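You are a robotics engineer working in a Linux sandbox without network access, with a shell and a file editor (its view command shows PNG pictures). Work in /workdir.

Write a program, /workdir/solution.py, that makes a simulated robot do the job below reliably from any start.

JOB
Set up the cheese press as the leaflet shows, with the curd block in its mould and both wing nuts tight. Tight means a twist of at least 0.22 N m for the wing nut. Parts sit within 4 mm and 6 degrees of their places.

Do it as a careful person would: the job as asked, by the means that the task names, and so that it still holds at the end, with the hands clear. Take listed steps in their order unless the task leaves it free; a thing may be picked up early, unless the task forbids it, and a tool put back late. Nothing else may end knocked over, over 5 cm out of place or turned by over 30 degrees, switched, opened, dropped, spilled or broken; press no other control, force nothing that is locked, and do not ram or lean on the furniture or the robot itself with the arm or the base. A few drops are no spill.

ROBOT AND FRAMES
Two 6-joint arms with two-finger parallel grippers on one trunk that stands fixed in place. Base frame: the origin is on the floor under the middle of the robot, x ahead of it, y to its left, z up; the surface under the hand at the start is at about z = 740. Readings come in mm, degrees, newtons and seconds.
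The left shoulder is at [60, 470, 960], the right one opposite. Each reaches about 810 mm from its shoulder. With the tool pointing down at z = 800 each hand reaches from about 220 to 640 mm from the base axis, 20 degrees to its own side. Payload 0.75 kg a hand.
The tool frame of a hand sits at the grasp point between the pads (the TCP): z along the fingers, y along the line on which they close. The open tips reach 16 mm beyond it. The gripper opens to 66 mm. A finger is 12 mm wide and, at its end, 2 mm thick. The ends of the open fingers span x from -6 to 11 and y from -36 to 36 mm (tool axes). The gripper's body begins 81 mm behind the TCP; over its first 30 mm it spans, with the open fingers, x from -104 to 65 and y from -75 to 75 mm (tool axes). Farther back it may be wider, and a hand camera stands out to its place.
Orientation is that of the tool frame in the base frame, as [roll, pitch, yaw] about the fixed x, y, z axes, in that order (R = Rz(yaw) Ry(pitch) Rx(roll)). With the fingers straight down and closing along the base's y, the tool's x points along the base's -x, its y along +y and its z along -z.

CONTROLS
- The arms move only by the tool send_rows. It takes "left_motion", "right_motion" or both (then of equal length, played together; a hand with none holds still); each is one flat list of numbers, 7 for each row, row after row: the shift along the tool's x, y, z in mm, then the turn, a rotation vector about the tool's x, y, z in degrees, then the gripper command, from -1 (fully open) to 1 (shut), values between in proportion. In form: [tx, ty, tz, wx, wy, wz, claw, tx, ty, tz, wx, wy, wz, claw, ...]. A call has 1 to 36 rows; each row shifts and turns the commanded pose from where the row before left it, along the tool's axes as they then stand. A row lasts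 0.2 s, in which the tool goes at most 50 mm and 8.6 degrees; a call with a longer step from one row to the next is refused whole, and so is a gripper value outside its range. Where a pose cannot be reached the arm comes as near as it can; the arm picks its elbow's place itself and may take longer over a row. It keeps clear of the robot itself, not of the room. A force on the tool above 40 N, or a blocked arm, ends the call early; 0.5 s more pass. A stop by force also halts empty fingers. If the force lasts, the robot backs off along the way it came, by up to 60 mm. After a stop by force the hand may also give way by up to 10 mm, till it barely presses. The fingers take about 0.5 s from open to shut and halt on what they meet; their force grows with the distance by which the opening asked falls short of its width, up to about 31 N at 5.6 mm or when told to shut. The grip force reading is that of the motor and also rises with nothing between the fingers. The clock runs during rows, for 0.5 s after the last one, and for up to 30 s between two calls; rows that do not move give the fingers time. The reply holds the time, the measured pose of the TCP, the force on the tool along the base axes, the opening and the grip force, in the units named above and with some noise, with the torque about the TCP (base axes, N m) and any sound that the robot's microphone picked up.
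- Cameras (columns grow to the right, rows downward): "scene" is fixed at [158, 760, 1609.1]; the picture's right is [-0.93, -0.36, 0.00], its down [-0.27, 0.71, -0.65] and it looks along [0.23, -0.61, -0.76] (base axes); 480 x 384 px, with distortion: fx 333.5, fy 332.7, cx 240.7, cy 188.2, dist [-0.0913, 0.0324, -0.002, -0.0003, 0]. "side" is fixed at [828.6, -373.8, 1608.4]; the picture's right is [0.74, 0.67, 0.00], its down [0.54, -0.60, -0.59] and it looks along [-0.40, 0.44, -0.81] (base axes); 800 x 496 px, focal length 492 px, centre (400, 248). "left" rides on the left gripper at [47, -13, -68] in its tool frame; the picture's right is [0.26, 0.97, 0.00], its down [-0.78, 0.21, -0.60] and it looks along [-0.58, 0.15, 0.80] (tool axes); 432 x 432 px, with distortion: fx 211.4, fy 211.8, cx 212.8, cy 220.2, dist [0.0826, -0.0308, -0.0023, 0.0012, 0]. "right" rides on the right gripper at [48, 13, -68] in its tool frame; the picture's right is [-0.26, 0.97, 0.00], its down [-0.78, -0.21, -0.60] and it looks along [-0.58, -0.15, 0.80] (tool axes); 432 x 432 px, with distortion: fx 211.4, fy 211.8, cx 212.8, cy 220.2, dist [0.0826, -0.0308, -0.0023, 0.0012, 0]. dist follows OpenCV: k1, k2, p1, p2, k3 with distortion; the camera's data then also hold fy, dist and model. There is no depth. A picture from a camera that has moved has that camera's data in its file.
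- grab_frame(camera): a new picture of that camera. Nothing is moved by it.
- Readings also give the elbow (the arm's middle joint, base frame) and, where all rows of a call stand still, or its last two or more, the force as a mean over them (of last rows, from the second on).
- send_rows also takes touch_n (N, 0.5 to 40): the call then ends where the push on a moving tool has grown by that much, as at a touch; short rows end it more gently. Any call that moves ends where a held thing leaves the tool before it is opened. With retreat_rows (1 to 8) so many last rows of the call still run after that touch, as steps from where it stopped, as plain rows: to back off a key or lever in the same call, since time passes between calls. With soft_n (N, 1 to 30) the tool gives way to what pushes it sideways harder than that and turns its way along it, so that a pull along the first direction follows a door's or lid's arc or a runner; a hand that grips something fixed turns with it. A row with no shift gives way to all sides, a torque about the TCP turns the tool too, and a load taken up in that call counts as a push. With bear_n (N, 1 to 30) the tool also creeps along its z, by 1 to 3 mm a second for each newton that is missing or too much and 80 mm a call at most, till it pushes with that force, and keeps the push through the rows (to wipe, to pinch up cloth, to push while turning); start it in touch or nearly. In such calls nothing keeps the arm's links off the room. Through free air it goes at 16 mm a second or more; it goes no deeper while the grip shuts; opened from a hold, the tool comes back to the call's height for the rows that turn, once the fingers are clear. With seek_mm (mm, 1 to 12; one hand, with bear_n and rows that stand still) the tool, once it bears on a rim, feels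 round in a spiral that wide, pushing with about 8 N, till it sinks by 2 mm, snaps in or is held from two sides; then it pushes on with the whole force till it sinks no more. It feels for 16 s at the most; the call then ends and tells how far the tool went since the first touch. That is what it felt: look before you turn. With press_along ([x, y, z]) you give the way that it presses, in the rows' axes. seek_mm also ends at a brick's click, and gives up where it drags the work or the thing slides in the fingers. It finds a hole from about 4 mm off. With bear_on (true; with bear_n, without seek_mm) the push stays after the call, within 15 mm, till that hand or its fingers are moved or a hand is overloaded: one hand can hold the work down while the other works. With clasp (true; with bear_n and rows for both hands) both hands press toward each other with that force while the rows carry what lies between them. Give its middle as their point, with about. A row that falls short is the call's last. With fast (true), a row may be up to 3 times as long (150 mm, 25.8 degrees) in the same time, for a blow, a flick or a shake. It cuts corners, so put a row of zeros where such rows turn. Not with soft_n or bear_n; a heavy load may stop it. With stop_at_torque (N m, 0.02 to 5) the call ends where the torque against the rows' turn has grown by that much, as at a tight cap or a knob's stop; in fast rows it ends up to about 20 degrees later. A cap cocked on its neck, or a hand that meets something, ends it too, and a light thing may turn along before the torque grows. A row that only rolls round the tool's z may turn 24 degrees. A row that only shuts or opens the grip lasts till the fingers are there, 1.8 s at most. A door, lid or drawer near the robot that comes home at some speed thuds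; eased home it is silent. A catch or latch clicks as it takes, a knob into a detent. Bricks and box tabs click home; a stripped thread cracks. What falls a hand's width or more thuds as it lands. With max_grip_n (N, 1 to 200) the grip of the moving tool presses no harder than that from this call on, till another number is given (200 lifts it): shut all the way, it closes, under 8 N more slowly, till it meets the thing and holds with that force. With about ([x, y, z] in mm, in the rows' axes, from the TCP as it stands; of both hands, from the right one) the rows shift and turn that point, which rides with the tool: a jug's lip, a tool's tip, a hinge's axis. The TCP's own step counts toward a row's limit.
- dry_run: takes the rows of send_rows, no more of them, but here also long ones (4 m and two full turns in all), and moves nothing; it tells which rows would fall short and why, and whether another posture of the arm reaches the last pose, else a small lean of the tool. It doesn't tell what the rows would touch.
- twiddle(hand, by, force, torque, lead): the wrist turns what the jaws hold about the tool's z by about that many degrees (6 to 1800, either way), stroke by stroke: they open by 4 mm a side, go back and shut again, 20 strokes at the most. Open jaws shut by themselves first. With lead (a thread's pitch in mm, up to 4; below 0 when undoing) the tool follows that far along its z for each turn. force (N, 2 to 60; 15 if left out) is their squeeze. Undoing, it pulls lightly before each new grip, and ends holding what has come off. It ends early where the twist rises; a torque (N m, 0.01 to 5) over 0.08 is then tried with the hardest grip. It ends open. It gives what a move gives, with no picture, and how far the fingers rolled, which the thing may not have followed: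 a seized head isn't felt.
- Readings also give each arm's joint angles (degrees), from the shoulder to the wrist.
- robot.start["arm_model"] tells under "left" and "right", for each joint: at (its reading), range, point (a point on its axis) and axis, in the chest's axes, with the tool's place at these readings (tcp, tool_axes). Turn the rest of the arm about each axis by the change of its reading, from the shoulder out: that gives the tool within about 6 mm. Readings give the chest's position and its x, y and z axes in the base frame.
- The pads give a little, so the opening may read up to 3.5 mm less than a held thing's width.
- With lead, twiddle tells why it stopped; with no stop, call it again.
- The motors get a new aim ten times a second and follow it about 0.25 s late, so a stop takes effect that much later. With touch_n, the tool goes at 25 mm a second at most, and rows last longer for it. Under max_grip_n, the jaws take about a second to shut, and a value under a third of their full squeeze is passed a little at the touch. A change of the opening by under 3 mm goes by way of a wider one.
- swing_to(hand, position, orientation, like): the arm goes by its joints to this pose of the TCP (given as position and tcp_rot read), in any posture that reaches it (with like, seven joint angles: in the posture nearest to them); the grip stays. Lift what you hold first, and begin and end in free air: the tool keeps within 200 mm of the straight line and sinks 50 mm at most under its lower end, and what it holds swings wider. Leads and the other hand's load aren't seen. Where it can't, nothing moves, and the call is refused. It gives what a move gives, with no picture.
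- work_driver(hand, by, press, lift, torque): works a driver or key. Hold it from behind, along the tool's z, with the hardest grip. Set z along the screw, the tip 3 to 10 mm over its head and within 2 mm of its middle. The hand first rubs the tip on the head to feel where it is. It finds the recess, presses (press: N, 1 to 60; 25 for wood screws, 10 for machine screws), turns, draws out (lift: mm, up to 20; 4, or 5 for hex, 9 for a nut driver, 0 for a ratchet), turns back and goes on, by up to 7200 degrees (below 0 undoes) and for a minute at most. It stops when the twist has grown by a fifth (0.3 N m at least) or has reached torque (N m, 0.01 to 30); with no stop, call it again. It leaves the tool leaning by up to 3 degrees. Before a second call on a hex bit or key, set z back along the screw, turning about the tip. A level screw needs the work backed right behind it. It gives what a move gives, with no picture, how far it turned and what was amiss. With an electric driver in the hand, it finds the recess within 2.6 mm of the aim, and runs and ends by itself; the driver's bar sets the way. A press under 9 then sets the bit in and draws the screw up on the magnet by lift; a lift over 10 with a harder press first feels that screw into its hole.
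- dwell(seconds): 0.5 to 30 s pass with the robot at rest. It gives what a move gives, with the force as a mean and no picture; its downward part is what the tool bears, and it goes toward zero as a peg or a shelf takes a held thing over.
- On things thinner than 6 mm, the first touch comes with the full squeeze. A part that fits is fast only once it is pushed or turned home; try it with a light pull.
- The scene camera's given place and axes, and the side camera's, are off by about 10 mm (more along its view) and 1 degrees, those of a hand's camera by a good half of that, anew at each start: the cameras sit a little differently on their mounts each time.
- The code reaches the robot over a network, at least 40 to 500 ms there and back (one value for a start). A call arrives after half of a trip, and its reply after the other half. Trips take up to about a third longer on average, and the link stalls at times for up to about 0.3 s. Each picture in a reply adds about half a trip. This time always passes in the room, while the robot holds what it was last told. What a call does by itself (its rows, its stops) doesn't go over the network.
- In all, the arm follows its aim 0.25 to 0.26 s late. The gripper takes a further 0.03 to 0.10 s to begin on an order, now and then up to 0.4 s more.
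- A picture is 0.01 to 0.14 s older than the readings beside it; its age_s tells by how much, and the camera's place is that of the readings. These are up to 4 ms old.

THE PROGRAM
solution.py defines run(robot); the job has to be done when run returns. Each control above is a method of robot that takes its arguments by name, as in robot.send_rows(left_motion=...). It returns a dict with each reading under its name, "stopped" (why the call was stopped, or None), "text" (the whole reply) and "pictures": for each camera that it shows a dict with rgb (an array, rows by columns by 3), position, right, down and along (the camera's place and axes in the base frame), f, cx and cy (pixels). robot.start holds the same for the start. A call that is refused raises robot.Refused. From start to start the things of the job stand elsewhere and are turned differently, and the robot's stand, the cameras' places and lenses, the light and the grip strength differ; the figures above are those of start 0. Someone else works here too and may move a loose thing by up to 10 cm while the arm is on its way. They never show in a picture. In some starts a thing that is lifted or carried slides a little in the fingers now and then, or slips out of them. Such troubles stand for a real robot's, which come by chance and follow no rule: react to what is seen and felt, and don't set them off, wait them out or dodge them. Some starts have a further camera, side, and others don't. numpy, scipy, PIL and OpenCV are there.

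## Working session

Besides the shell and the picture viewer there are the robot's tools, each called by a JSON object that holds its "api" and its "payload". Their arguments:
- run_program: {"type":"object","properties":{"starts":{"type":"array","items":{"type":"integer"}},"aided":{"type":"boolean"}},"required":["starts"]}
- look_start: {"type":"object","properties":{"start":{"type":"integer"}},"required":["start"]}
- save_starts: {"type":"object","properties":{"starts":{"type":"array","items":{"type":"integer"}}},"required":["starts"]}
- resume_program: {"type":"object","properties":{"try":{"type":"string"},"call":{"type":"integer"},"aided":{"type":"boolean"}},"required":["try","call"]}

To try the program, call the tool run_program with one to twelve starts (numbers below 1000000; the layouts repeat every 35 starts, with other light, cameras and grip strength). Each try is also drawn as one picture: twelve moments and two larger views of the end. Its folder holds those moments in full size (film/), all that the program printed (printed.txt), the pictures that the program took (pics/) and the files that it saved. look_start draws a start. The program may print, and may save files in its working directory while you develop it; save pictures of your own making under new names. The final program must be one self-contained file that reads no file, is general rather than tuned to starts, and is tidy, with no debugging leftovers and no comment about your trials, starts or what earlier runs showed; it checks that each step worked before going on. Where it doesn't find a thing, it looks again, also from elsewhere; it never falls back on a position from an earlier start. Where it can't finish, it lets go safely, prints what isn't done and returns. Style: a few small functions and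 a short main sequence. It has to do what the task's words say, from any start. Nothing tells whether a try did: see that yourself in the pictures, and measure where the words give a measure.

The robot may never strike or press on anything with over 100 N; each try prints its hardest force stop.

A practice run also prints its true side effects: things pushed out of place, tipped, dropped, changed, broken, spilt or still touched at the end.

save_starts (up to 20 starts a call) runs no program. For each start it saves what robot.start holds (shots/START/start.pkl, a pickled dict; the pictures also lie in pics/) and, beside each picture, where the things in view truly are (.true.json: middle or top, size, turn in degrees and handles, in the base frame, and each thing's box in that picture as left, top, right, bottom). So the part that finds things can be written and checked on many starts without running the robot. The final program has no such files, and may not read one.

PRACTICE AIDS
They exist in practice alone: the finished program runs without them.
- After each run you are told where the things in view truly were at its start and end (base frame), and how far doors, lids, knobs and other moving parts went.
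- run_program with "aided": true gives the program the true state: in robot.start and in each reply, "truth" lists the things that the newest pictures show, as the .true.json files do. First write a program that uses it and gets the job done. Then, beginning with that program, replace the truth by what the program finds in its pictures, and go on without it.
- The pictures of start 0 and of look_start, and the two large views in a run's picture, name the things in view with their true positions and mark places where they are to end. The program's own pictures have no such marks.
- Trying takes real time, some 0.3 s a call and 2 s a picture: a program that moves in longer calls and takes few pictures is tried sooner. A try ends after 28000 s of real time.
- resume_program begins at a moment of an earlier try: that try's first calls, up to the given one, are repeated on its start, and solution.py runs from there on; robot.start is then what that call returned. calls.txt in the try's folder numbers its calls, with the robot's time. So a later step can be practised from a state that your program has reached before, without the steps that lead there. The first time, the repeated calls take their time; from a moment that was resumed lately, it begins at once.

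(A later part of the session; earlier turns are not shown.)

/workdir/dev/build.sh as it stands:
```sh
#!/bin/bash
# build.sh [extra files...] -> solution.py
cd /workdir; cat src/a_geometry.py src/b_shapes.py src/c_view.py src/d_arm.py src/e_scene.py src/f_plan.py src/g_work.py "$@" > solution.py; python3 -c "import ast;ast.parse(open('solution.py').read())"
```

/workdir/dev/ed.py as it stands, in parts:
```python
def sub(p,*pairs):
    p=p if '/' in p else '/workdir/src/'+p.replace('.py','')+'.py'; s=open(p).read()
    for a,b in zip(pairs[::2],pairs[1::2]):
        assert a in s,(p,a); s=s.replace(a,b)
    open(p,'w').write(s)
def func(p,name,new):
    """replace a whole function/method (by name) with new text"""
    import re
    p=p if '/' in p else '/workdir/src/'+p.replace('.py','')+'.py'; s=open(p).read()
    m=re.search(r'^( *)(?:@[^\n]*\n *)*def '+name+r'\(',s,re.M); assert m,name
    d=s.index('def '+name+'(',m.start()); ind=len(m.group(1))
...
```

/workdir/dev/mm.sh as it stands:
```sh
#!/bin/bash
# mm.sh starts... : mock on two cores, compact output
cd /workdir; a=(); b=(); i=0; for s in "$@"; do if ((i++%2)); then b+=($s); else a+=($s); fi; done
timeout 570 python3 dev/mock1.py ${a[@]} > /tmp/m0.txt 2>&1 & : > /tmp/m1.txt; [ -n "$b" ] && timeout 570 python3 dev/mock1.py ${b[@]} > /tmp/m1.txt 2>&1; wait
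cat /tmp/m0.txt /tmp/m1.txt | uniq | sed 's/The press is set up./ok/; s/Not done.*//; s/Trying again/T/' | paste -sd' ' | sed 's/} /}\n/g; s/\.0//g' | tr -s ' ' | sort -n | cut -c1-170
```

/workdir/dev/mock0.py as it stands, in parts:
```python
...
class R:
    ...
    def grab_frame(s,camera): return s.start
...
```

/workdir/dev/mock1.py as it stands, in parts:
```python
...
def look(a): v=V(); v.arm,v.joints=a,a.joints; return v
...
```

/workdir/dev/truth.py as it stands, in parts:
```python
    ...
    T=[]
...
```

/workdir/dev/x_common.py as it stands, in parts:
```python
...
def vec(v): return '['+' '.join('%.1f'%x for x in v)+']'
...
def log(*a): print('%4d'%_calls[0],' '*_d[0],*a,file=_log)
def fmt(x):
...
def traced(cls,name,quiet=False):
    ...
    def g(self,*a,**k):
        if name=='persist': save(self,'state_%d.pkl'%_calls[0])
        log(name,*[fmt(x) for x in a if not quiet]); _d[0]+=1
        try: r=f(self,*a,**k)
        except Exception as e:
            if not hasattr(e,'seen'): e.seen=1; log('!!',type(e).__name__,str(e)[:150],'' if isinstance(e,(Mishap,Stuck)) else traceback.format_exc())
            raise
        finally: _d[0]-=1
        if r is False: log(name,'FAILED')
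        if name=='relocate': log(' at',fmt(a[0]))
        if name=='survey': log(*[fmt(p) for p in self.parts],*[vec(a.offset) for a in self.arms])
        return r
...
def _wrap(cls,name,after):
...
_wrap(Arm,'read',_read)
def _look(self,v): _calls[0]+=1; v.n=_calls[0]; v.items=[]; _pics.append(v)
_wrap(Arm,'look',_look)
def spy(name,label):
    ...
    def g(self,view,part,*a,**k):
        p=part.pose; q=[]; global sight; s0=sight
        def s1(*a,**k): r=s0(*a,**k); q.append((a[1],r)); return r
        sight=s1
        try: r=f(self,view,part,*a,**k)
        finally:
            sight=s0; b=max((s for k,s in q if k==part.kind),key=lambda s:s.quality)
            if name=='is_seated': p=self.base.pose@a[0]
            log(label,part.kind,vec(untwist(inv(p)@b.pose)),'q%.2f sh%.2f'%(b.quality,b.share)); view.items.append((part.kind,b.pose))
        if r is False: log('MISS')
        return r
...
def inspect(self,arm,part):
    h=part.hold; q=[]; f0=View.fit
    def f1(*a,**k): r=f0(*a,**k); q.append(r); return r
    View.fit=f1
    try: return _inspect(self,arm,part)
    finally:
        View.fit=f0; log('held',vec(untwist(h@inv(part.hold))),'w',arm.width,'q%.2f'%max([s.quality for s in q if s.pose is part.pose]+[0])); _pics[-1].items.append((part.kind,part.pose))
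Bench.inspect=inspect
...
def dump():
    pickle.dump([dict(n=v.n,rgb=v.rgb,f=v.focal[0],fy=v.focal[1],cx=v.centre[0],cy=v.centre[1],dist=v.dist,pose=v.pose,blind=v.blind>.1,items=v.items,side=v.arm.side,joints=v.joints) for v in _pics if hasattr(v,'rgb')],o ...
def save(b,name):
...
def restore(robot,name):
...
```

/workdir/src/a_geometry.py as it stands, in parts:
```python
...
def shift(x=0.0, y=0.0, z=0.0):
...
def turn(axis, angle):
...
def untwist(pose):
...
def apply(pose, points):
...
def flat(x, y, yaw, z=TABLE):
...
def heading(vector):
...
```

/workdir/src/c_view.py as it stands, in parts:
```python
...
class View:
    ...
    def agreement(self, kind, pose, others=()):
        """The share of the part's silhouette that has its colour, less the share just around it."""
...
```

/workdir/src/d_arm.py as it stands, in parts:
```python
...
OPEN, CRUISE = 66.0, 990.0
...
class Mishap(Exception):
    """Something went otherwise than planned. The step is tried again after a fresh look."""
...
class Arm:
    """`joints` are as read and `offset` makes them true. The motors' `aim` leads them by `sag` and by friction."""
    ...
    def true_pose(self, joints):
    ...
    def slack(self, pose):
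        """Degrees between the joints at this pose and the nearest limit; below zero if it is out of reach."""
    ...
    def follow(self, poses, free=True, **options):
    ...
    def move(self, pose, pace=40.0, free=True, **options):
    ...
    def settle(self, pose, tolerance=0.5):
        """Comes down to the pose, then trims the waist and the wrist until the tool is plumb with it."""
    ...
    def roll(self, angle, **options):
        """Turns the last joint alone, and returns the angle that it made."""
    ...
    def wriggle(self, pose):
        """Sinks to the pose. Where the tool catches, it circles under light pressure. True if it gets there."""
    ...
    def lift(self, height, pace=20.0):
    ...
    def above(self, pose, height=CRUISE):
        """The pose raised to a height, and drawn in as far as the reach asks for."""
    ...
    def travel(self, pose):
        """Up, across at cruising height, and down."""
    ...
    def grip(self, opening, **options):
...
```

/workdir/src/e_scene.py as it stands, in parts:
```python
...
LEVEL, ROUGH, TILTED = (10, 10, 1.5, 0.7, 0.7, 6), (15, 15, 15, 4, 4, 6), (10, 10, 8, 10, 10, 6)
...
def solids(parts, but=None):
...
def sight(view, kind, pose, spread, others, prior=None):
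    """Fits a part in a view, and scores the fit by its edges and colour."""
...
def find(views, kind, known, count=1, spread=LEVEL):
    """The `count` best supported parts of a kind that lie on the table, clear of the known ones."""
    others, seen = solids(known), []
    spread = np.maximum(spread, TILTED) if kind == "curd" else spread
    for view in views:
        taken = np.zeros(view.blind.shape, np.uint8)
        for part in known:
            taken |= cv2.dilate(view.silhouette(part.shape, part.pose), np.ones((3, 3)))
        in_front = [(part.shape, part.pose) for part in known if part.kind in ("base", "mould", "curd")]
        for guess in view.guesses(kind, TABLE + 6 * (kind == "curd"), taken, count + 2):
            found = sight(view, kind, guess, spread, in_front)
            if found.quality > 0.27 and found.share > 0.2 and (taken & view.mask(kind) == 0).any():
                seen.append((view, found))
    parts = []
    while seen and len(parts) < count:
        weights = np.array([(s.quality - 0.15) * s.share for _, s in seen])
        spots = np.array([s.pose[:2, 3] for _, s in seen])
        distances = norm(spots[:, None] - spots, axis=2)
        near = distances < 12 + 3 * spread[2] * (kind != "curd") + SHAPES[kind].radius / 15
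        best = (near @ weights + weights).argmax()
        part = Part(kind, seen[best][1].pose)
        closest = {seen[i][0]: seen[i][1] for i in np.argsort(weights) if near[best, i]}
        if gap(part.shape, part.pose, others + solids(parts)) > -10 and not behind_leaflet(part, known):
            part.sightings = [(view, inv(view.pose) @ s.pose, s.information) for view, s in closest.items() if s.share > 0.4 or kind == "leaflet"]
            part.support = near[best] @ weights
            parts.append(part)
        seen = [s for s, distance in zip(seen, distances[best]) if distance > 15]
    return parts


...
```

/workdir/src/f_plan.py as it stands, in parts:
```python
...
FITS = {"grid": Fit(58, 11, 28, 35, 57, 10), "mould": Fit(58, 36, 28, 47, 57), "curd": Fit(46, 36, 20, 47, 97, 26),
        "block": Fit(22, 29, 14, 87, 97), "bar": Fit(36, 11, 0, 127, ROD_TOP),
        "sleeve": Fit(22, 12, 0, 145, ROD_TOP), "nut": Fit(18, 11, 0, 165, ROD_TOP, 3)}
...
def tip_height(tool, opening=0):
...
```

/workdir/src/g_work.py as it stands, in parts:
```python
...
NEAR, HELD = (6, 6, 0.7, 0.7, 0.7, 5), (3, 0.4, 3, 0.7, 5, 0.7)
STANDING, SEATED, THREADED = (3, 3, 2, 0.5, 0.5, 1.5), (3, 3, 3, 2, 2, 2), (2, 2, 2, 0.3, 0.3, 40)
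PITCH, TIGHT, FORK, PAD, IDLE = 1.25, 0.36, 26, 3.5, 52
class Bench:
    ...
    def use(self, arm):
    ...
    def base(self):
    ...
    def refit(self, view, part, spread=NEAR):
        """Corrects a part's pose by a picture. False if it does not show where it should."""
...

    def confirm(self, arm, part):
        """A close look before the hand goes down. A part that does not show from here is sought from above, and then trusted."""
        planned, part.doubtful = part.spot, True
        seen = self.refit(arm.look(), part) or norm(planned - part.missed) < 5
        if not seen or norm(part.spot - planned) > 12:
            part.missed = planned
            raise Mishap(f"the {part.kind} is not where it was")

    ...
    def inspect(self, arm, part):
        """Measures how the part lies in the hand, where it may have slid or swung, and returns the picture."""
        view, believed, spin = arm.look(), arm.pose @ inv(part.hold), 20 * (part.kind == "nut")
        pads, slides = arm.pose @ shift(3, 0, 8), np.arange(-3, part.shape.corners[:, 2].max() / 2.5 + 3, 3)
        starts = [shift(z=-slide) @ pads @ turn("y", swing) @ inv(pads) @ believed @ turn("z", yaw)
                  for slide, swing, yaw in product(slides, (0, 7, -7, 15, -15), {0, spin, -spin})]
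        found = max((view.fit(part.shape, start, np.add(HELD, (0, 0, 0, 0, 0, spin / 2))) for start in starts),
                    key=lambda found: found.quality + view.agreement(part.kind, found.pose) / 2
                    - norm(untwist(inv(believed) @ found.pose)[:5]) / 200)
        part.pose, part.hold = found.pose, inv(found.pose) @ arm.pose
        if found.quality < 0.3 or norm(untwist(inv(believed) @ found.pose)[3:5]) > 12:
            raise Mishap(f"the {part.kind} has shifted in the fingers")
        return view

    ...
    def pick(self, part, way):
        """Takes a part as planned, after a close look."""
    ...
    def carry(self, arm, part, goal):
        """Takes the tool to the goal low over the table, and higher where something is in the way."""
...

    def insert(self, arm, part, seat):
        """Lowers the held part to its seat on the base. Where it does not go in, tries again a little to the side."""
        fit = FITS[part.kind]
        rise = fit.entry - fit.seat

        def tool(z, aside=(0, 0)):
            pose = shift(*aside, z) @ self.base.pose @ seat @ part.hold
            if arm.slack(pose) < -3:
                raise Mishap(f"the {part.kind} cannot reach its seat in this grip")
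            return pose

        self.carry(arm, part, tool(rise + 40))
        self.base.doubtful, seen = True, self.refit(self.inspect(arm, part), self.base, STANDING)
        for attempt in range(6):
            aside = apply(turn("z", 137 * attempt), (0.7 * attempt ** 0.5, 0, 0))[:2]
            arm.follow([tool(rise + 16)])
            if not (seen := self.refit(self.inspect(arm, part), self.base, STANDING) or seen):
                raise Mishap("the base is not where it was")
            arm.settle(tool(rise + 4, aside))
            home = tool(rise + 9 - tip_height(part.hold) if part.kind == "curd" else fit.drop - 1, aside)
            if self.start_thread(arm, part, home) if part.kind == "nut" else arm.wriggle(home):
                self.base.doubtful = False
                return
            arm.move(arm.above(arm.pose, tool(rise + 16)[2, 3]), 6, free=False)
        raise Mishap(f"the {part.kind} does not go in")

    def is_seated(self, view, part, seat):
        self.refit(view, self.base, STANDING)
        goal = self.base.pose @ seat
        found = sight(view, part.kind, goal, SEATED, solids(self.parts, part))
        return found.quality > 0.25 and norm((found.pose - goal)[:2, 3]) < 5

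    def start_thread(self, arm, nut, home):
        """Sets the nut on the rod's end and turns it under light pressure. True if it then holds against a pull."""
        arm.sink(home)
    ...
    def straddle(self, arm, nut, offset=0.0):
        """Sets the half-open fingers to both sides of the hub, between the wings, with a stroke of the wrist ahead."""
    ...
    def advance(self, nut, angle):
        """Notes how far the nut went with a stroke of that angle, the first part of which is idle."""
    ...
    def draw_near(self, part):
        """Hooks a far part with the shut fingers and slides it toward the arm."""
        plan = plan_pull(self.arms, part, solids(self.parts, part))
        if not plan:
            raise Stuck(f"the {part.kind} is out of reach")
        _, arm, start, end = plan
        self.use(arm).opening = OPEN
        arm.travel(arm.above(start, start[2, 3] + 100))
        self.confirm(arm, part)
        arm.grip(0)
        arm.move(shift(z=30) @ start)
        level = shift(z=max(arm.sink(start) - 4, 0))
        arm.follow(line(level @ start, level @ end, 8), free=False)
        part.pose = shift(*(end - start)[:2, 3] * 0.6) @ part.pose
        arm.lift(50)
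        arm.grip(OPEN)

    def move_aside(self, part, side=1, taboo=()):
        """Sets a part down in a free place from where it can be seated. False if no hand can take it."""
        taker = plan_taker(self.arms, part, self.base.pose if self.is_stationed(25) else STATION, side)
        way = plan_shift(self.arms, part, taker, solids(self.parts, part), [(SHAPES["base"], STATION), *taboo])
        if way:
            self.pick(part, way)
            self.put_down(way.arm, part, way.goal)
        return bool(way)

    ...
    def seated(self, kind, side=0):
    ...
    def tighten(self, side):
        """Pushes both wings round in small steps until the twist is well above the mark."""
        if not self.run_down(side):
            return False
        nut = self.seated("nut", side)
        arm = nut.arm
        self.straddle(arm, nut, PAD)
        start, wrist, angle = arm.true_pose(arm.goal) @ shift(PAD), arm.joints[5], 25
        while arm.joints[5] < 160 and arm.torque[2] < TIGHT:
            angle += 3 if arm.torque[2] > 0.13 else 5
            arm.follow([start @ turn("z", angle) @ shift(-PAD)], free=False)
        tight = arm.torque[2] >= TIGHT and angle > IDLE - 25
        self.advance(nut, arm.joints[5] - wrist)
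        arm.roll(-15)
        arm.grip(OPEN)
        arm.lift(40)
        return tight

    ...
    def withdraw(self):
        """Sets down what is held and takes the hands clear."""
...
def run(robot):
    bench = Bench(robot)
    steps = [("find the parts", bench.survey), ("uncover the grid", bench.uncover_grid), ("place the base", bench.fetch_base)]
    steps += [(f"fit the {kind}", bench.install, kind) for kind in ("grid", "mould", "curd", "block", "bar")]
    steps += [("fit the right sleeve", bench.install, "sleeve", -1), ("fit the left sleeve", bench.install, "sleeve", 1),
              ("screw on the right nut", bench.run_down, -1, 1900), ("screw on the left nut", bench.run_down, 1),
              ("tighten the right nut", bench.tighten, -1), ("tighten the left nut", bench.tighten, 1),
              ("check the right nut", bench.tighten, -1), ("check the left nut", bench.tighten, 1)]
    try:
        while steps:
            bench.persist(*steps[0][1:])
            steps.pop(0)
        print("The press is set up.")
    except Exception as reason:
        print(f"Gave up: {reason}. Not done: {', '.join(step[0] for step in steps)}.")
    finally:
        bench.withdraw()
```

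```bash
cd /workdir; cat dev/x_strip.py; ls dev; ls runs/023_start3/*.pkl; tail -3 runs/023_start3/calls.txt; sed -n '667,671p' runs/023_start3/calls.txt; for s in 1 11; do awk '/persist tighten -1/{f=1} f' runs/023_start$s/trace.txt | grep -v "straddle\|sunk\|NUT\|TRUTH" | sed 's/  */ /g; s/\[[0-9][0-9][0-9][^]]*\]//; s/ F\[[^]]*\]//; s/tight j6//; s/ lag.*//; s/^ *[0-9]* //; s/STOP.*/STOP/' | paste -sd'|' | cut -c1-1500; done
```

```text
_wd=Bench.withdraw
def withdraw(self):
    try:
        nut=self.seated('nut',1)
        if nut and nut.bears:
            r=self.robot.grab_frame(camera='scene'); _calls[0]+=1
            log('TRUTH',[(t['name'][-5:],t['centre'],t['yaw'],t['tilt']) for t in r['truth'] if t['centre'][2]>770])
            arm=nut.arm; self.straddle(arm,nut,PAD); start=arm.true_pose(arm.goal)@shift(PAD)
            for angle in range(35,120,3):
                arm.follow([start@turn('z',angle)@shift(-PAD)],free=False); log('  over',st(arm))
                if arm.torque[2]>.8: break
            log(arm.reply['text'][-300:])
            arm.roll(-20); arm.grip(OPEN); arm.lift(40)
    except Exception as e: log('strip test',e)
    _wd(self)
Bench.withdraw=withdraw
basefit.pkl
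basefit2.pkl
build.sh
c1.py
c2.py
c3.py
crop.py
d_arm0.py
dv.py
e1.py
e2.py
e3.py
e4.py
e5.py
e6.py
e7.py
ed.py
g1.py
g2.py
g3.py
kin0.py
lib0.py
mm.sh
mock0.py
mock1.py
montage.py
mount.pkl
mount2.pkl
n1.py
n2.py
obs0.pkl
p1.py
pics.py
s1.py
s2.py
sv12.pkl
sv16.pkl
sv18.pkl
sv19.pkl
sv20.pkl
sv29.pkl
sv4.pkl
sv7.pkl
t1.py
t2.py
t3.py
t4.py
t5.py
t6.py
t7.py
t8.py
truth.py
u1.py
u2.py
u3.py
u4.py
vis0.py
vm.py
vw.py
x_common.py
x_nut.py
x_strip.py
runs/023_start3/state_0.pkl
runs/023_start3/state_231.pkl
runs/023_start3/state_267.pkl
runs/023_start3/state_292.pkl
runs/023_start3/state_30.pkl
runs/023_start3/state_323.pkl
runs/023_start3/state_353.pkl
runs/023_start3/state_400.pkl
runs/023_start3/state_436.pkl
runs/023_start3/state_481.pkl
runs/023_start3/state_577.pkl
runs/023_start3/state_669.pkl
runs/023_start3/state_713.pkl
runs/023_start3/state_736.pkl
runs/023_start3/state_756.pkl
runs/023_start3/views.pkl
799 1188.8 s send_rows
800 1189.5 s send_rows
801 1193.5 s send_rows
667 1035.3 s send_rows
668 1038.4 s send_rows
669 1039.3 s send_rows
670 1043.7 s send_rows
671 1044.5 s send_rows
persist tighten -1|tighten|STOP|roll 2088 j6 6.4  M0.08| -15.5  M-0.03| -10.4  M0.05| -5.7  M0.00| -0.8  M0.00| 4.2  M0.01| 9.0  M0.06| 13.3  M0.16| 16.3  M0.15| 19.4  M0.14| 22.1  M0.18| 25.3  M0.11| 30.0  M0.17| 33.1  M0.19| 36.0  M0.18| 39.0  M0.19| 41.9  M0.20| 44.8  M0.25| 47.5  M0.25| 50.8  M0.25| 53.5  M0.26| 56.6  M0.29| 59.2  M0.27| 62.3  M0.27| 65.3  M0.25| 68.0  M0.32| 71.1  M0.33| 73.8  M0.33| 76.9  M0.37|roll 2158 j6 76.9  M0.37|STOP|persist tighten 1|tighten| -40.9  M0.02| -36.1  M0.00| -30.9  M0.01| -25.9  M0.01| -21.3  M0.04| -16.6  M0.08| -13.4  M0.36|roll 2226 j6 -13.4  M0.36|STOP|persist tighten -1|tighten| -124.0  M0.03| -118.8  M0.03| -113.9  M0.03| -108.6  M-0.03|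 -104.4  M0.14| -103.1  M0.37|roll 2158 j6 -103.1  M0.37|STOP|persist tighten 1|tighten| -40.8  M0.00| -35.9  M0.01| -31.0  M0.03| -26.0  M-0.03| -21.4  M0.05| -18.2  M0.28| -16.7  M0.58|roll 2228 j6 -16.7  M0.58|STOP|over j6 -36.0  M0.02|over j6 -32.8  M0.01|over j6 -30.0  M0.03|over j6 -26.9  M-0.01|over j6 -24.2  M0.04|over j6 -21.9  M0.14|over j6 -19.5  M0.23|over j6 -18.4  M0.54|over j6 -17.4  M0.83|ight_grasp_force: 1.8|right_joint angles: [65.9, 41.7, 0.0, 52.1, -2.0, 88.7, -17.4]|right_elbow: |right joints allow a turn about the tool's z of: |chest position: [-0.1, -0.2, 959.9]|chest axes: [[1.0, 0.0, 0.0001], [0.0, 1.0, 0.0002], [-0.0001, -0.0002, 1.0]]|withdraw|cpu 91
persist tighten -1|tighten|STOP|roll 2065 j6 22.9  M0.01| 1.1  M0.01| 6.0  M0.01| 10.8  M0.01| 15.6  M0.01| 20.5  M0.02| 25.5  M0.08| 29.8  M0.19| 32.9  M0.16| 35.7  M0.17| 38.5  M0.14| 41.4  M0.18| 44.4  M0.22| 47.3  M0.20| 50.2  M0.25| 53.5  M0.21| 56.1  M0.20| 59.2  M0.22| 62.3  M0.22| 65.4  M0.21| 68.4  M0.24| 71.1  M0.26| 73.9  M0.28| 76.8  M0.26| 79.8  M0.29| 82.7  M0.29| 85.9  M0.33| 88.6  M0.33| 91.3  M0.35| 94.5  M0.33| 97.2  M0.34| 100.4  M0.35| 103.5  M0.37|roll 2145 j6 103.5  M0.37|persist tighten 1|tighten| -20.7  M0.02| -15.5  M0.03| -11.0  M0.02| -6.7  M0.10| -1.6  M0.08| 0.6  M0.56|roll 2237 j6 0.6  M0.56|persist tighten -1|tighten| -98.5  M0.05| -93.0  M0.00| -88.5  M0.02| -83.4  M0.00| -78.8  M0.09| -76.1  M0.41|roll 2145 j6 -76.1  M0.41|persist tighten 1|tighten|trimmed [0.1 -1.4 -3.8]| -21.1  M0.00| -16.4  M0.00| -11.1  M0.01| -6.1  M0.03| -1.5  M0.01| 1.1  M0.39|roll 2237 j6 1.1  M0.39|over j6 -16.4  M0.01|over j6 -13.3  M0.02|over j6 -10.3  M0.04|over j6 -7.4  M0.03|over j6 -4.3  M0.07|over j6 -1.7  M0.10|over j6 1.0  M0.13|over j6 2.1  M0.43|over j6 3.0  M0.73|over j6 5.0  M0.88|th: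 27.1|right_grasp_force: 2.5|right_joint angles: [66.7, 42.9, 0.0, 50.2, -3.2, 87.5, 5.0]|right_elbow: |right joints allow a turn about the tool's z of: |chest position: [0.0, -0.1, 960.1]|chest axes: [[1.0, 0.0, 0.0], [0.0, 1.0, -0.0001], [0.0, 0.0001, 1.0]]|withdraw|cpu 94
```

```bash
cd /workdir; cat > dev/x_tight.py <<'E'
def push(b,side,limit,step=3,back=0):
    nut=b.seated('nut',side); arm=nut.arm
    b.straddle(arm,nut,PAD); start=arm.true_pose(arm.goal)@shift(PAD); wrist=arm.joints[5]; out=[]; angle=33
    while arm.joints[5]<160 and arm.torque[2]<limit:
        angle+=step; arm.follow([start@turn('z',angle)@shift(-PAD)],free=False); out.append('%.0f:%.2f'%(arm.joints[5]-wrist,arm.torque[2]))
        if 'crack' in arm.reply['text']: out.append('CRACK')
    print('side',side,'at',round(nut.turned),' '.join(out))
    if back:
        out=[]
        for a in list(range(angle-10,angle-70,-20))+list(range(angle-70,angle-70-back,-3)):
            arm.follow([start@turn('z',a)@shift(-PAD)],free=False); out.append('%.0f:%.2f'%(arm.joints[5]-wrist,arm.torque[2]))
        print('  back',' '.join(out))
    b.advance(nut,arm.joints[5]-wrist+(90 if back else 0)); arm.roll(15 if back else -15); arm.grip(OPEN); arm.lift(40)
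def _run(robot):
    b=restore(robot,'/workdir/runs/023_start3/state_669.pkl')
    r=robot.grab_frame(camera='scene'); print([t for t in r['truth'] if 'nut' in t['name']])
    push(b,1,.36); push(b,1,.5); push(b,-1,.36); push(b,1,1.0); push(b,-1,1.0); push(b,1,.3,back=90)
    b.withdraw()
E
dev/build.sh dev/x_common.py dev/x_tight.py
```

```text
(no output)
```

{"api": "resume_program", "payload": {"try": "023_start3", "call": 669, "aided": true}}

```text
start 3: the program ran to its end; ended at 1273 s after 232 calls; force stops 0; side effects: none; picture: runs/024_start3/film.png
truly, at the start (base frame, mm): press base middle [537.0, 21.0, 827.0], turned 97.0 degrees; drain grid middle [303.0, 96.0, 746.0], turned 120.0 degrees; cheese mould middle [472.0, 255.0, 765.0], turned 68.0 degrees; curd block middle [571.0, 462.0, 766.0], turned 162.0 degrees; press block middle [412.0, -317.0, 760.0], turned -6.0 degrees; cross bar middle [542.0, -196.0, 749.0], turned 172.0 degrees; spacer sleeve middle [285.0, -221.0, 750.0], turned -63.0 degrees; spacer sleeve middle [593.0, -279.0, 750.0], turned -113.0 degrees; wing nut middle [384.0, -26.0, 752.0], turned 124.0 degrees; wing nut middle [283.0, -139.0, 752.0], turned 137.0 degrees; curd board middle [512.0, 383.0, 746.0], turned -83.0 degrees
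truly, at the end (base frame, mm): press base middle [338.0, -39.0, 827.0], turned 138.0 degrees; drain grid middle [337.0, -38.0, 781.0], turned -42.0 degrees; cheese mould middle [338.0, -38.0, 812.0], turned -42.0 degrees; curd block middle [341.0, -38.0, 807.0], turned -42.0 degrees; press block middle [338.0, -36.0, 847.0], turned -41.0 degrees; cross bar middle [338.0, -39.0, 876.0], turned 138.0 degrees; spacer sleeve middle [403.0, -98.0, 895.0], turned -19.0 degrees; spacer sleeve middle [272.0, 20.0, 895.0], turned -35.0 degrees; wing nut middle [272.0, 20.0, 917.0], turned -1.0 degrees; wing nut middle [403.0, -97.0, 917.0], turned 157.0 degrees; curd board middle [512.0, 383.0, 746.0], turned -83.0 degrees
[{'name': 'wing nut', 'centre': [281.0, 24.0, 917.0], 'size': [46.0, 18.0, 24.0], 'yaw': -4.0, 'tilt': 0, 'foot_top_z': [905.0, 929.0]}, {'name': 'wing nut', 'centre': [390.0, -114.0, 917.0], 'size': [46.0, 18.0, 24.0], 'yaw': -71.0, 'tilt': 0, 'foot_top_z': [905.0, 929.0]}]
side 1 at 2210 36:0.01 39:0.03 42:-0.02 45:0.01 48:0.01 50:0.12 53:0.07 56:0.14 58:0.21 61:0.23 64:0.24 67:0.25 70:0.31 72:0.30 75:0.40
side 1 at 2233 35:0.01 38:0.02 41:0.02 44:0.02 47:-0.01 50:0.03 51:0.30 54:0.40 56:0.42 59:0.50
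side -1 at 2050 36:0.03 38:-0.02 41:0.02 44:0.14 46:0.09 50:0.13 52:0.14 55:0.19 58:0.23 61:0.28 63:0.21 67:0.22 70:0.24 73:0.26 76:0.29 78:0.25 81:0.25 84:0.28 87:0.29 90:0.32 93:0.30 96:0.36
side 1 at 2241 35:0.02 38:-0.02 41:0.00 44:-0.01 47:0.05 50:0.09 51:0.38 52:0.69 54:0.79 57:0.81 59:0.89 62:0.94 65:0.97 68:1.04
side -1 at 2093 35:-0.01 38:0.04 42:-0.02 45:0.00 47:0.03 49:0.24 51:0.44 53:0.47 56:0.44 60:0.33 63:0.41 65:0.50 68:0.47 71:0.53 74:0.49 77:0.56 80:0.60 83:0.58 86:0.54 88:0.59 91:0.58 94:0.60 97:0.66 101:0.49 103:0.56 107:0.43 110:0.43 114:0.39 116:0.48 119:0.53 122:0.55 125:0.53 127:0.57 130:0.63 133:0.65 136:0.67 139:0.64 141:0.82 144:0.85 148:0.71 151:0.65 154:0.66 157:0.72 158:0.95 161:0.95 164:0.98 167:1.01
side 1 at 2256 35:0.00 38:0.01 41:0.03 45:-0.01 47:0.02 50:0.17 51:0.42
  back 43:-0.01 23:-0.01 4:-0.03 -16:-0.02 -19:-0.01 -22:-0.01 -25:0.00 -28:0.01 -31:0.02 -34:0.01 -37:0.00 -40:0.00 -43:-0.01 -46:0.01 -49:-0.02 -50:-0.25 -52:-0.55 -53:-0.82 -54:-1.05 -57:-1.09 -58:-1.40 -60:-1.29 -67:-1.03 -67:-1.37 -70:-1.47 -73:-1.47 -76:-1.42 -79:-1.36 -83:-1.29 -86:-1.25 -90:-1.12 -93:-1.04 -97:-1.01
```

```bash
cd /workdir; for k in grid mould curd block bar sleeve; do grep "CHECK $k" runs/02[0-3]_start*/trace.txt | sed 's/runs.0//; s/_start/_/; s/.trace.txt: */:/; s/ *CHECK [a-z]*//; s/ sh.*//' | paste -sd' ' | sed "s/^/$k /"; echo; done
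```

```text
grid 21_0:199 [-0.4 -1.4 -1.6 -0.9 0.1 0.1] q0.92 21_13:154 [0.6 -1.0 -1.7 -1.0 -0.1 -0.0] q0.94 21_18:161 [0.4 -0.1 -1.6 -1.0 0.2 -0.5] q0.95 21_20:268 [1.4 -1.2 -1.5 -1.1 0.1 -0.1] q0.93 21_26:171 [-0.2 0.8 -1.9 -0.5 0.2 0.1] q0.89 21_32:110 [-0.2 -0.8 -1.8 -0.8 0.0 -0.5] q0.94 21_4:146 [1.5 -1.3 -2.1 -0.9 -0.4 0.1] q0.91 21_7:240 [1.1 -0.4 -1.3 -1.5 0.1 -0.1] q0.91 23_1:224 [1.1 -1.3 -1.6 -1.1 0.2 -0.1] q0.95 23_11:166 [0.0 -1.1 -1.7 -1.1 -0.1 -0.2] q0.94 23_2:217 [-4.3 -1.4 7.6 2.0 -4.3 2.3] q0.39 23_3:267 [0.4 0.1 -2.1 -0.7 -0.2 -0.4] q0.91 23_5:239 [-2.8 -0.4 4.9 0.5 -1.4 -0.1] q0.30

mould 21_0:229 [0.4 0.5 0.4 0.0 0.9 -0.2] q0.80 21_13:179 [1.0 -0.4 -0.2 0.2 -0.1 0.1] q0.61 21_18:201 [0.0 -0.6 0.1 0.3 -0.2 -0.5] q0.59 21_20:294 [0.6 0.2 0.1 0.1 0.1 0.2] q0.59 21_26:213 [1.5 -0.8 0.0 0.1 -0.4 0.1] q0.53 21_32:132 [1.3 -0.1 -0.3 -0.2 -0.2 -0.0] q0.73 21_4:176 [1.3 0.0 -0.0 0.2 -0.2 0.2] q0.57 21_7:271 [1.4 -0.6 0.1 0.3 0.2 -0.1] q0.53 23_1:255 [1.0 -1.0 -0.4 0.1 -0.3 -0.1] q0.62 23_11:191 [1.3 -0.3 -0.4 0.7 0.2 -0.1] q0.50 23_2:587 [0.1 1.9 4.6 2.1 -1.3 1.4] q0.12 23_2:660 [0.8 1.2 2.5 0.5 -2.2 -1.7] q0.29 23_3:292 [1.3 0.6 -0.5 0.2 -0.8 -0.2] q0.62 23_5:343 [1.8 -1.3 1.8 -1.7 -1.2 0.7] q0.28

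curd 21_0:263 [0.2 -0.5 20.7 0.5 -3.0 0.8] q0.82 21_13:211 [1.2 -0.4 -4.9 -0.3 -2.9 -0.0] q0.77 21_18:233 [-1.2 -2.1 -0.5 -0.7 -1.5 -0.6] q0.86 21_20:323 [1.2 -0.1 -2.8 -0.1 -2.6 0.1] q0.80 21_26:251 [-1.4 -1.0 18.6 0.3 -0.8 0.9] q0.71 21_32:178 [0.9 -0.8 15.5 0.4 -2.4 -0.1] q0.61 21_4:209 [2.8 -0.1 0.4 0.1 -4.0 0.2] q0.72 21_7:301 [0.9 -2.3 0.1 -0.0 -1.7 -0.7] q0.79 23_1:299 [-0.0 -2.6 -1.4 0.0 -1.1 -0.8] q0.73 23_11:223 [-2.2 0.4 -3.1 0.6 2.7 -0.5] q0.46 23_2:688 [0.4 -2.0 10.9 -3.3 0.5 -2.4] q0.34 23_3:323 [0.6 0.7 2.1 0.5 -1.8 -0.2] q0.71 23_5:375 [0.4 -2.3 1.4 0.7 -0.6 -2.3] q0.11

block 21_0:293 [-0.7 -2.8 -0.1 -1.0 -1.3 0.1] q0.79 21_13:241 [0.3 -2.0 1.8 -0.9 -1.5 0.2] q0.65 21_18:272 [-1.0 -1.0 0.4 -0.4 -1.3 0.2] q0.77 21_20:361 [-0.1 -2.7 1.0 -1.0 -0.4 -0.1] q0.80 21_26:278 [-0.4 -2.5 1.0 -0.5 0.0 0.1] q0.76 21_32:208 [-0.8 -0.4 7.5 -0.4 -1.2 0.3] q0.65 21_4:233 [0.4 -2.7 0.7 -0.4 -1.5 0.2] q0.70 21_7:333 [1.2 -2.5 1.3 -0.8 -0.5 0.2] q0.72 23_1:355 [0.4 -2.5 0.3 -1.5 -0.4 -0.6] q0.67 23_11:254 [0.9 -1.8 1.8 -0.4 -0.0 -0.2] q0.68 23_3:353 [1.4 -1.9 1.2 -0.5 1.7 -0.1] q0.63

bar 21_0:329 [0.5 -0.4 -0.2 1.4 0.2 -0.1] q0.99 21_13:289 [-0.2 1.4 0.1 0.4 0.2 -0.2] q0.98 21_18:329 [0.1 -0.6 -0.1 0.9 -0.0 -0.0] q0.96 21_20:415 [0.1 -0.7 -0.8 0.7 0.1 -0.0] q0.99 21_32:363 [-0.1 -0.5 -0.4 0.3 -0.2 -0.1] q0.98 21_4:375 [1.6 0.5 -0.7 0.0 0.9 0.1] q0.99 21_7:395 [0.7 -0.5 -0.4 0.6 -0.2 -0.1] q0.96 23_1:396 [1.5 -0.8 -1.0 0.9 -0.2 0.0] q0.98 23_11:352 [-0.1 0.3 -0.6 0.9 -0.3 -0.1] q1.00 23_3:400 [0.9 0.3 -0.4 0.6 0.3 0.4] q0.99

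sleeve 21_0:379 [-0.5 0.6 -1.2 0.6 -0.4 -0.0] q0.78 21_13:318 [-0.8 1.0 -1.1 0.5 -0.1 0.1] q0.78 21_13:364 [-1.2 -0.2 -0.8 -0.1 -0.4 -0.2] q0.79 21_18:362 [-1.1 0.7 -2.1 -0.1 -0.6 0.2] q0.78 21_18:384 [-1.0 0.1 -0.2 0.0 -0.2 0.0] q0.81 21_20:448 [-0.0 0.3 -0.9 -0.1 -0.2 -0.1] q0.83 21_20:492 [-2.1 0.1 -0.2 0.1 -0.4 0.0] q0.76 21_32:398 [-1.1 0.2 -0.6 0.2 0.3 0.1] q0.82 21_32:429 [-1.3 -0.3 -1.4 -0.4 -0.5 0.0] q0.83 21_4:414 [-2.6 -0.1 -0.7 0.3 -0.5 0.1] q0.75 21_4:442 [-0.8 0.2 -0.2 0.2 -0.5 0.0] q0.80 21_7:427 [-0.8 0.7 -0.1 -0.8 -0.7 -0.2] q0.83 21_7:470 [-0.9 -0.3 -0.2 -0.4 -0.5 0.0] q0.86 23_1:431 [-3.0 -1.6 2.9 -0.1 -2.2 -0.1] q0.81 23_1:478 [0.4 -0.3 0.0 -0.7 -1.0 -0.3] q0.74 23_11:390 [-1.8 1.0 -0.3 -0.1 -0.3 0.1] q0.81 23_11:434 [-1.8 -0.0 -1.8 -0.6 -1.0 0.0] q0.85 23_3:436 [-0.7 0.1 -1.2 0.2 -0.8 -0.1] q0.82 23_3:481 [-2.3 1.3 -0.8 0.1 -0.7 0.0] q0.85
```

```bash
cd /workdir; python3 - <<'E'
import sys; sys.path.insert(0,'dev')
from ed import *
sub('e_scene','            part.support = near[best] @ weights\n','')
sub('g_work','STANDING, SEATED, THREADED = (3, 3, 2, 0.5, 0.5, 1.5), (3, 3, 3, 2, 2, 2), (2, 2, 2, 0.3, 0.3, 40)',
 'STANDING, KNOWN = (3, 3, 2, 0.5, 0.5, 1.5), (0.4, 0.4, 0.4, 0.15, 0.15, 0.25)\nSEATED, THREADED = (3, 3, 3, 2, 2, 2), (2, 2, 2, 0.3, 0.3, 40)',
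 'slides = arm.pose @ shift(3, 0, 8), np.arange(-3,','slides = arm.pose @ shift(3, 0, 8), np.arange(-6,',
 'found = max((view.fit(part.shape, start, np.add(HELD, (0, 0, 0, 0, 0, spin / 2))) for start in starts),',
 'around = [(other.shape, other.pose) for other in self.parts if other.kind == "mould" and other.seat is not None]\n        found = max((view.fit(part.shape, start, np.add(HELD, (0, 0, 0, 0, 0, spin / 2)), around) for start in starts),',
 'view.agreement(part.kind, found.pose) / 2','view.agreement(part.kind, found.pose, around) / 2',
 '''        self.pick(part, way)
        self.insert(arm, part, seat)
''','''        self.use(arm).opening = OPEN
        arm.travel(shift(z=FITS[kind].entry - FITS[kind].seat + 40) @ way.goal @ way.hold)
        self.confirm(arm, self.base, STANDING)
        self.base.doubtful = False
        self.pick(part, way)
        self.insert(arm, part, seat)
''',
 'def confirm(self, arm, part):','def confirm(self, arm, part, spread=NEAR):','self.refit(arm.look(), part) or norm(planned','self.refit(arm.look(), part, spread) or norm(planned',
 '''("tighten the right nut", bench.tighten, -1), ("tighten the left nut", bench.tighten, 1),
              ("check the right nut", bench.tighten, -1), ("check the left nut", bench.tighten, 1)]''',
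 '''("tighten the left nut", bench.tighten, 1), ("tighten the right nut", bench.tighten, -1),
              ("check the left nut", bench.tighten, 1), ("check the right nut", bench.tighten, -1)]''',
 'angle += 3 if arm.torque[2] > 0.13 else 5','angle += 3 if angle > IDLE - 15 else 6')
func('g_work','insert','''
    def insert(self, arm, part, seat):
        """Lowers the held part to its seat on the base. Where it does not go in, tries again a little to the side."""
        fit = FITS[part.kind]
        rise = fit.entry - fit.seat

        def tool(z, aside=(0, 0)):
            pose = shift(*aside, z) @ self.base.pose @ seat @ part.hold
            if arm.slack(pose) < -3:
                raise Mishap(f"the {part.kind} cannot reach its seat in this grip")
            return pose

        def has_gone_in(depth):
            self.inspect(arm, part)
            error = untwist(inv(self.base.pose @ seat) @ part.pose)
            return error[2] < depth + 6 and norm(error[3:5]) < 5

        self.carry(arm, part, tool(rise + 40))
        self.base.doubtful, seen = True, self.refit(self.inspect(arm, part), self.base, KNOWN)
        for attempt in range(6):
            aside = apply(turn("z", 137 * attempt), (0.7 * attempt ** 0.5, 0, 0))[:2]
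            arm.follow([tool(rise + 16)])
            if not (seen := self.refit(self.inspect(arm, part), self.base, KNOWN) or seen):
                raise Mishap("the base is not where it was")
            arm.settle(tool(rise + 4, aside))
            depth = rise + 9 - tip_height(part.hold) if part.kind == "curd" else fit.drop - 1
            home = tool(depth, aside)
            if self.start_thread(arm, part, home) if part.kind == "nut" else arm.wriggle(home) and has_gone_in(depth):
                self.base.doubtful = False
                return
            arm.move(arm.above(arm.pose, tool(rise + 16)[2, 3] + 6), 6, free=False)
        raise Mishap(f"the {part.kind} does not go in")
''')
func('g_work','is_seated','''
    def is_seated(self, view, part, seat):
        self.refit(view, self.base, STANDING)
        goal, enclosed = self.base.pose @ seat, part.kind in ("curd", "block")
        found = sight(view, part.kind, goal, LEVEL if enclosed else SEATED, solids(self.parts, part))
        error = untwist(inv(goal) @ found.pose)
        return found.quality > 0.42 - 0.15 * enclosed and norm(error[:2]) < 5 and (enclosed or abs(error[2]) < 4.5)
''')
sub('dev/x_common.py','''def _look(self,v): _calls[0]+=1; v.n=_calls[0]; v.items=[]; _pics.append(v)
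_wrap(Arm,'look',_look)''','''_KIND={'press base':'base','drain grid':'grid','cheese mould':'mould','curd block':'curd','press block':'block','cross bar':'bar','spacer sleeve':'sleeve','wing nut':'nut','curd board':'board','leaflet':'leaflet'}
_MID=dict(base=87.5,grid=6,mould=25,curd=20,block=20,bar=9,sleeve=10,nut=12,board=6,leaflet=130)
class _Spy:
    def __init__(s,r): s.r=r
    def grab_frame(s,**k): s.reply=s.r.grab_frame(**k); return s.reply
_look0=Arm.look
def _look(self):
    r=self.robot; self.robot=s=_Spy(r)
    try: v=_look0(self)
    finally: self.robot=r
    _calls[0]+=1; v.n=_calls[0]; v.items=[]; v.truth=[(_KIND.get(t['name']),t) for t in s.reply.get('truth',[])]; _pics.append(v); return v
Arm.look=_look
def true_rel(view,kind,pose,base):
    T=[t for k,t in view.truth if k==kind]; B=[t for k,t in view.truth if k=='base']
    if not T or not B: return ''
    mid=apply(pose,(0,0,_MID[kind])); t=min(T,key=lambda t:norm(t['centre']-mid)); b=B[0]
    yaw=min((b['yaw']+d for d in(0,180)),key=lambda y:abs((y-heading(base[:,0])+180)%360-180))
    tr=apply(inv(flat(*b['centre'][:2],yaw)),t['centre']); be=apply(inv(base),mid)
    return 'true'+vec(tr-(0,0,_MID[kind]))+' y%d t%d'%((t['yaw']-yaw+90)%180-90,t['tilt'])+' err'+vec(be-tr)''',
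'''            log(label,part.kind,vec(untwist(inv(p)@b.pose)),'q%.2f sh%.2f'%(b.quality,b.share)); view.items.append((part.kind,b.pose))''',
'''            H=[h for h in self.parts if h.hold is not None]
            x=true_rel(view,part.kind,b.pose,self.base.pose) if name=='is_seated' else true_rel(view,H[0].kind,H[0].pose,self.base.pose) if H and part.kind=='base' else ''
            log(label,part.kind,vec(untwist(inv(p)@b.pose)),'q%.2f sh%.2f'%(b.quality,b.share),x); view.items.append((part.kind,b.pose))''',
'''for s in q if s.pose is part.pose]+[0]));''','''for s in q if s.pose is part.pose]+[0]),true_rel(_pics[-1],part.kind,part.pose,self.base.pose));''',
'items=v.items,side','items=v.items,truth=v.truth,side',
'''        if r is False: log('MISS')''','''        if r is not None and not r: log('MISS',[(t['centre'],t['yaw'],t['tilt']) for k,t in view.truth if k==part.kind])''',
'''        if name=='relocate': log(' at',fmt(a[0]))''','''        if name=='relocate': log(' at',fmt(a[0]),[(t['centre'],t['yaw'],t['tilt']) for k,t in _pics[-1].truth if k==a[0].kind])''')
E
dev/build.sh; dev/mm.sh 0 1; dev/build.sh dev/x_common.py
```

```text
0 Gave up: '_Spy' object has no attribute 'reply'. calls 5 sim 8 cpu 0 picks 0 tows 0 pulls 0 {}
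1 Gave up: '_Spy' object has no attribute 'reply'. calls 5 sim 8 cpu 0 picks 0 tows 0 pulls 0 {}
```

```bash
cd /workdir; cat dev/mock1.py
```

```text
# ideal-robot smoke test of the whole logic on true layouts: mock1.py 0 1 2
import sys,os; os.environ['OMP_NUM_THREADS']='1'; sys.path.insert(0,'/workdir/dev')
from truth import truth as _T
os.makedirs('/tmp/mock%s'%sys.argv[1],exist_ok=True); os.chdir('/tmp/mock%s'%sys.argv[1])
exec(open('/workdir/solution.py').read().split('# ---- dev helpers')[0])
NAMES={'cheese mould':'mould','cross bar':'bar','curd block':'curd','curd board':'board','drain grid':'grid','press base':'base','press block':'block','spacer sleeve':'sleeve','wing nut':'nut'}
FRICTION*=0; find_mount=lambda p,n,w:n; calibrate=lambda *a:None
class V:
    def agreement(s,*a): return 1
    def fit(s,shape,start,spread): return Sighting(min((W.held[0].pose@y for y in symmetries(W.held[0].kind)),key=lambda x:norm(x-start)),1,1,None)
def look(a): v=V(); v.arm,v.joints=a,a.joints; return v
Arm.look=look; View=V
def sight(view,kind,pose,spread,others,prior=None):
    t=min((p for p in W.parts if p.kind==kind),key=lambda p:norm(p.pose[:3,3]-pose[:3,3]))
    return Sighting(min((t.pose@y for y in symmetries(kind)),key=lambda x:norm(x-pose)),float(norm(t.pose[:3,3]-pose[:3,3])<15),1,None)
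def find(views,kind,known,count=1,spread=None):
    return [Part(kind,p.pose) for p in W.parts if p.kind==kind and not any(k.kind==kind and norm(k.spot-p.spot)<10 for k in known)][:count]
exec('# ---- dev helpers'+open('/workdir/dev/x_common.py').read().split('# ---- dev helpers')[1])
class World:
    class Refused(Exception): pass
    def __init__(s,n):
        s.start=pickle.load(open(f'/workdir/shots/{n}/start.pkl','rb')); s.r={k:v for k,v in s.start.items() if k not in('pictures',)}
        s.parts=[Part(NAMES[t['name']],flat(*t['centre'][:2],t['yaw']+90*(t['name']=='curd board'),t['centre'][2]-20 if t['name']=='curd block' else TABLE)) for t in _T(n) if t['name'] in NAMES]
        s.base=[p for p in s.parts if p.kind=='base'][0]; s.A={h:Arm(s,h) for h in('left','right')}; s.cmd={h:a.pose for h,a in s.A.items()}; s.held=None; s.rows=0; s.hits={}
    def send_rows(s,left_motion=None,right_motion=None,**k):
        h='left' if left_motion else 'right'; R=np.reshape(left_motion or right_motion,(-1,7)); assert len(R)<=36; a=s.A[h]; r=s.r=dict(s.r,stopped=None); s.rows+=len(R)+2.5; M=0.03; Fz=0
        for row in R:
            assert norm(row[:3])<=50 and abs(row[6])<=1 and norm(row[3:6])<=(24 if not row[:5].any() else 8.6),row
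            old=s.cmd[h]; T=s.cmd[h]=old@twist(row[:6]); op=(1-row[6])*33; w=op; pad=apply(T,(3,0,8)); dyaw=(heading(old[:,1])-heading(T[:,1])+180)%360-180
            if a.slack(T)<-6: s.hits['limit '+vec(a.solve(T)//10*10)]=_calls[0]
            if op<1 and not s.held and r[h+'_grip_width']>1:
                for p in s.parts:
                    if p.kind!='board' and p.shape.distances(apply(inv(p.pose)@T,[(3,y,z) for y in range(-30,31,2) for z in(4,8,12)])).min()<0: s.held=(p,inv(T)@p.pose,h)
            if s.held and s.held[2]==h:
                p,rel,_=s.held; w=8 if p is s.base else FITS[p.kind].width-1 if p.kind!='nut' or abs(rel[:3,3]@rel[:3,0])<12 else 4
                if op>1:
                    s.held=None; w=op
                    if p is not s.base and not hasattr(p,'turned'): p.pose=flat(*p.spot,heading(p.pose[:,0]),TABLE+(FITS[p.kind].seat if norm(p.spot-s.base.spot)<(92 if p.kind in('nut','sleeve') else 5) and p.pose[2,3]>770 else 0))
                elif p is s.base:
                    rear=max(rods(p.pose),key=lambda x:norm(x-pad[:2])); spot=pad[:2]; rear=spot+(rear-spot)*176/norm(rear-spot); p.pose=flat(*(spot+rear)/2,heading(spot-rear))
                elif hasattr(p,'turned'):
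                    p.turned+=dyaw; p.pose=p.pose@shift(z=-dyaw*PITCH/360)@turn('z',-dyaw); T=T.copy(); z=T[2,3]; T[:3,3]=(p.pose@inv(rel))[:3,3]; Fz=2*(T[2,3]-z); M+=max(p.turned-2000,0)*.01
                    if M>k.get('stop_at_torque',9): r['stopped']='torque'; s.cmd[h]=T; break
                else:
                    p.pose=T@rel
                    if p.kind=='nut' and 905<p.pose[2,3]<912 and min(norm(rods(s.base.pose)-p.spot,axis=1))<2: p.turned=0
                    g=min((gap(p.shape,p.pose,solids([o])),o.kind) for o in s.parts if o is not p)
                    if g[0]<-2 and not(norm(p.spot-s.base.spot)<6 or min(norm(rods(s.base.pose)-p.spot,axis=1))<6): s.hits[p.kind+' hits '+g[1]]=_calls[0]
            elif 20<op<30 and (N:=[p for p in s.parts if hasattr(p,'turned') and norm(p.pose[:3,3]-pad)<15]):
                p=N[0]; rel=(heading(p.pose[:,0])-heading(T[:,0])+90)%180-90
                if rel>52: p.turned+=rel-52; p.pose=p.pose@shift(z=-(rel-52)*PITCH/360)@turn('z',52-rel)
                M=.03+max(p.turned-2000,0)*.01*(rel>50)
                if M>k.get('stop_at_torque',9): r['stopped']='torque'; break
                continue
            elif op<1 and T[2,3]<775:
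                p=min((p for p in s.parts if p.kind in FITS),key=lambda p:gap(hand(0),T,solids([p]))); p.pose=shift(*(T-old)[:2,3])@p.pose
            if T[2,3]<960 and op>1 or s.held:
                g=min((gap(hand(round(w)),T,solids([o])),o.kind) for o in s.parts if not s.held or o is not s.held[0])
                if g[0]<-2: s.hits['hand hits '+g[1]]=_calls[0]
        r.update({h+'_position':T[:3,3],h+'_tcp_rot':Rotation.from_matrix(T[:3,:3]).as_euler('xyz',degrees=True),h+'_grip_width':w,h+'_wrist_torque':[0,0,M],h+'_wrist_force':[0,0,Fz]}); return r
for n in sys.argv[1:]:
    W=World(n); _calls[0]=0; _log=open(f'/tmp/mock_{n}.txt','w',buffering=1); t=time.time(); print(n,end=' '); _run(W)
    tr=open(f'/tmp/mock_{n}.txt').read(); print('   calls',_calls[0],'sim %.0f cpu %.0f'%(W.rows*.2,time.time()-t),'picks',tr.count(' pick '),'tows',tr.count(' tow '),'pulls',tr.count(' draw_near '),W.hits,flush=True)
```

```bash
cd /workdir; python3 - <<'E'
import sys; sys.path.insert(0,'dev')
from ed import *
sub('dev/x_common.py',"    def __init__(s,r): s.r=r","    def __init__(s,r): s.r=r; s.reply={}")
sub('dev/mock1.py','def fit(s,shape,start,spread):','def fit(s,shape,start,spread,*a):')
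E
dev/build.sh; dev/mm.sh 0 1 2 4; dev/build.sh dev/x_common.py
```

```text
0 ok calls 549 sim 761 cpu 23 picks 11 tows 2 pulls 0 {}
1 ok calls 562 sim 730 cpu 23 picks 12 tows 2 pulls 0 {'curd hits board': 190}
2 ok calls 566 sim 765 cpu 24 picks 12 tows 2 pulls 0 {}
4 ok calls 540 sim 712 cpu 15 picks 10 tows 2 pulls 1 {}
```

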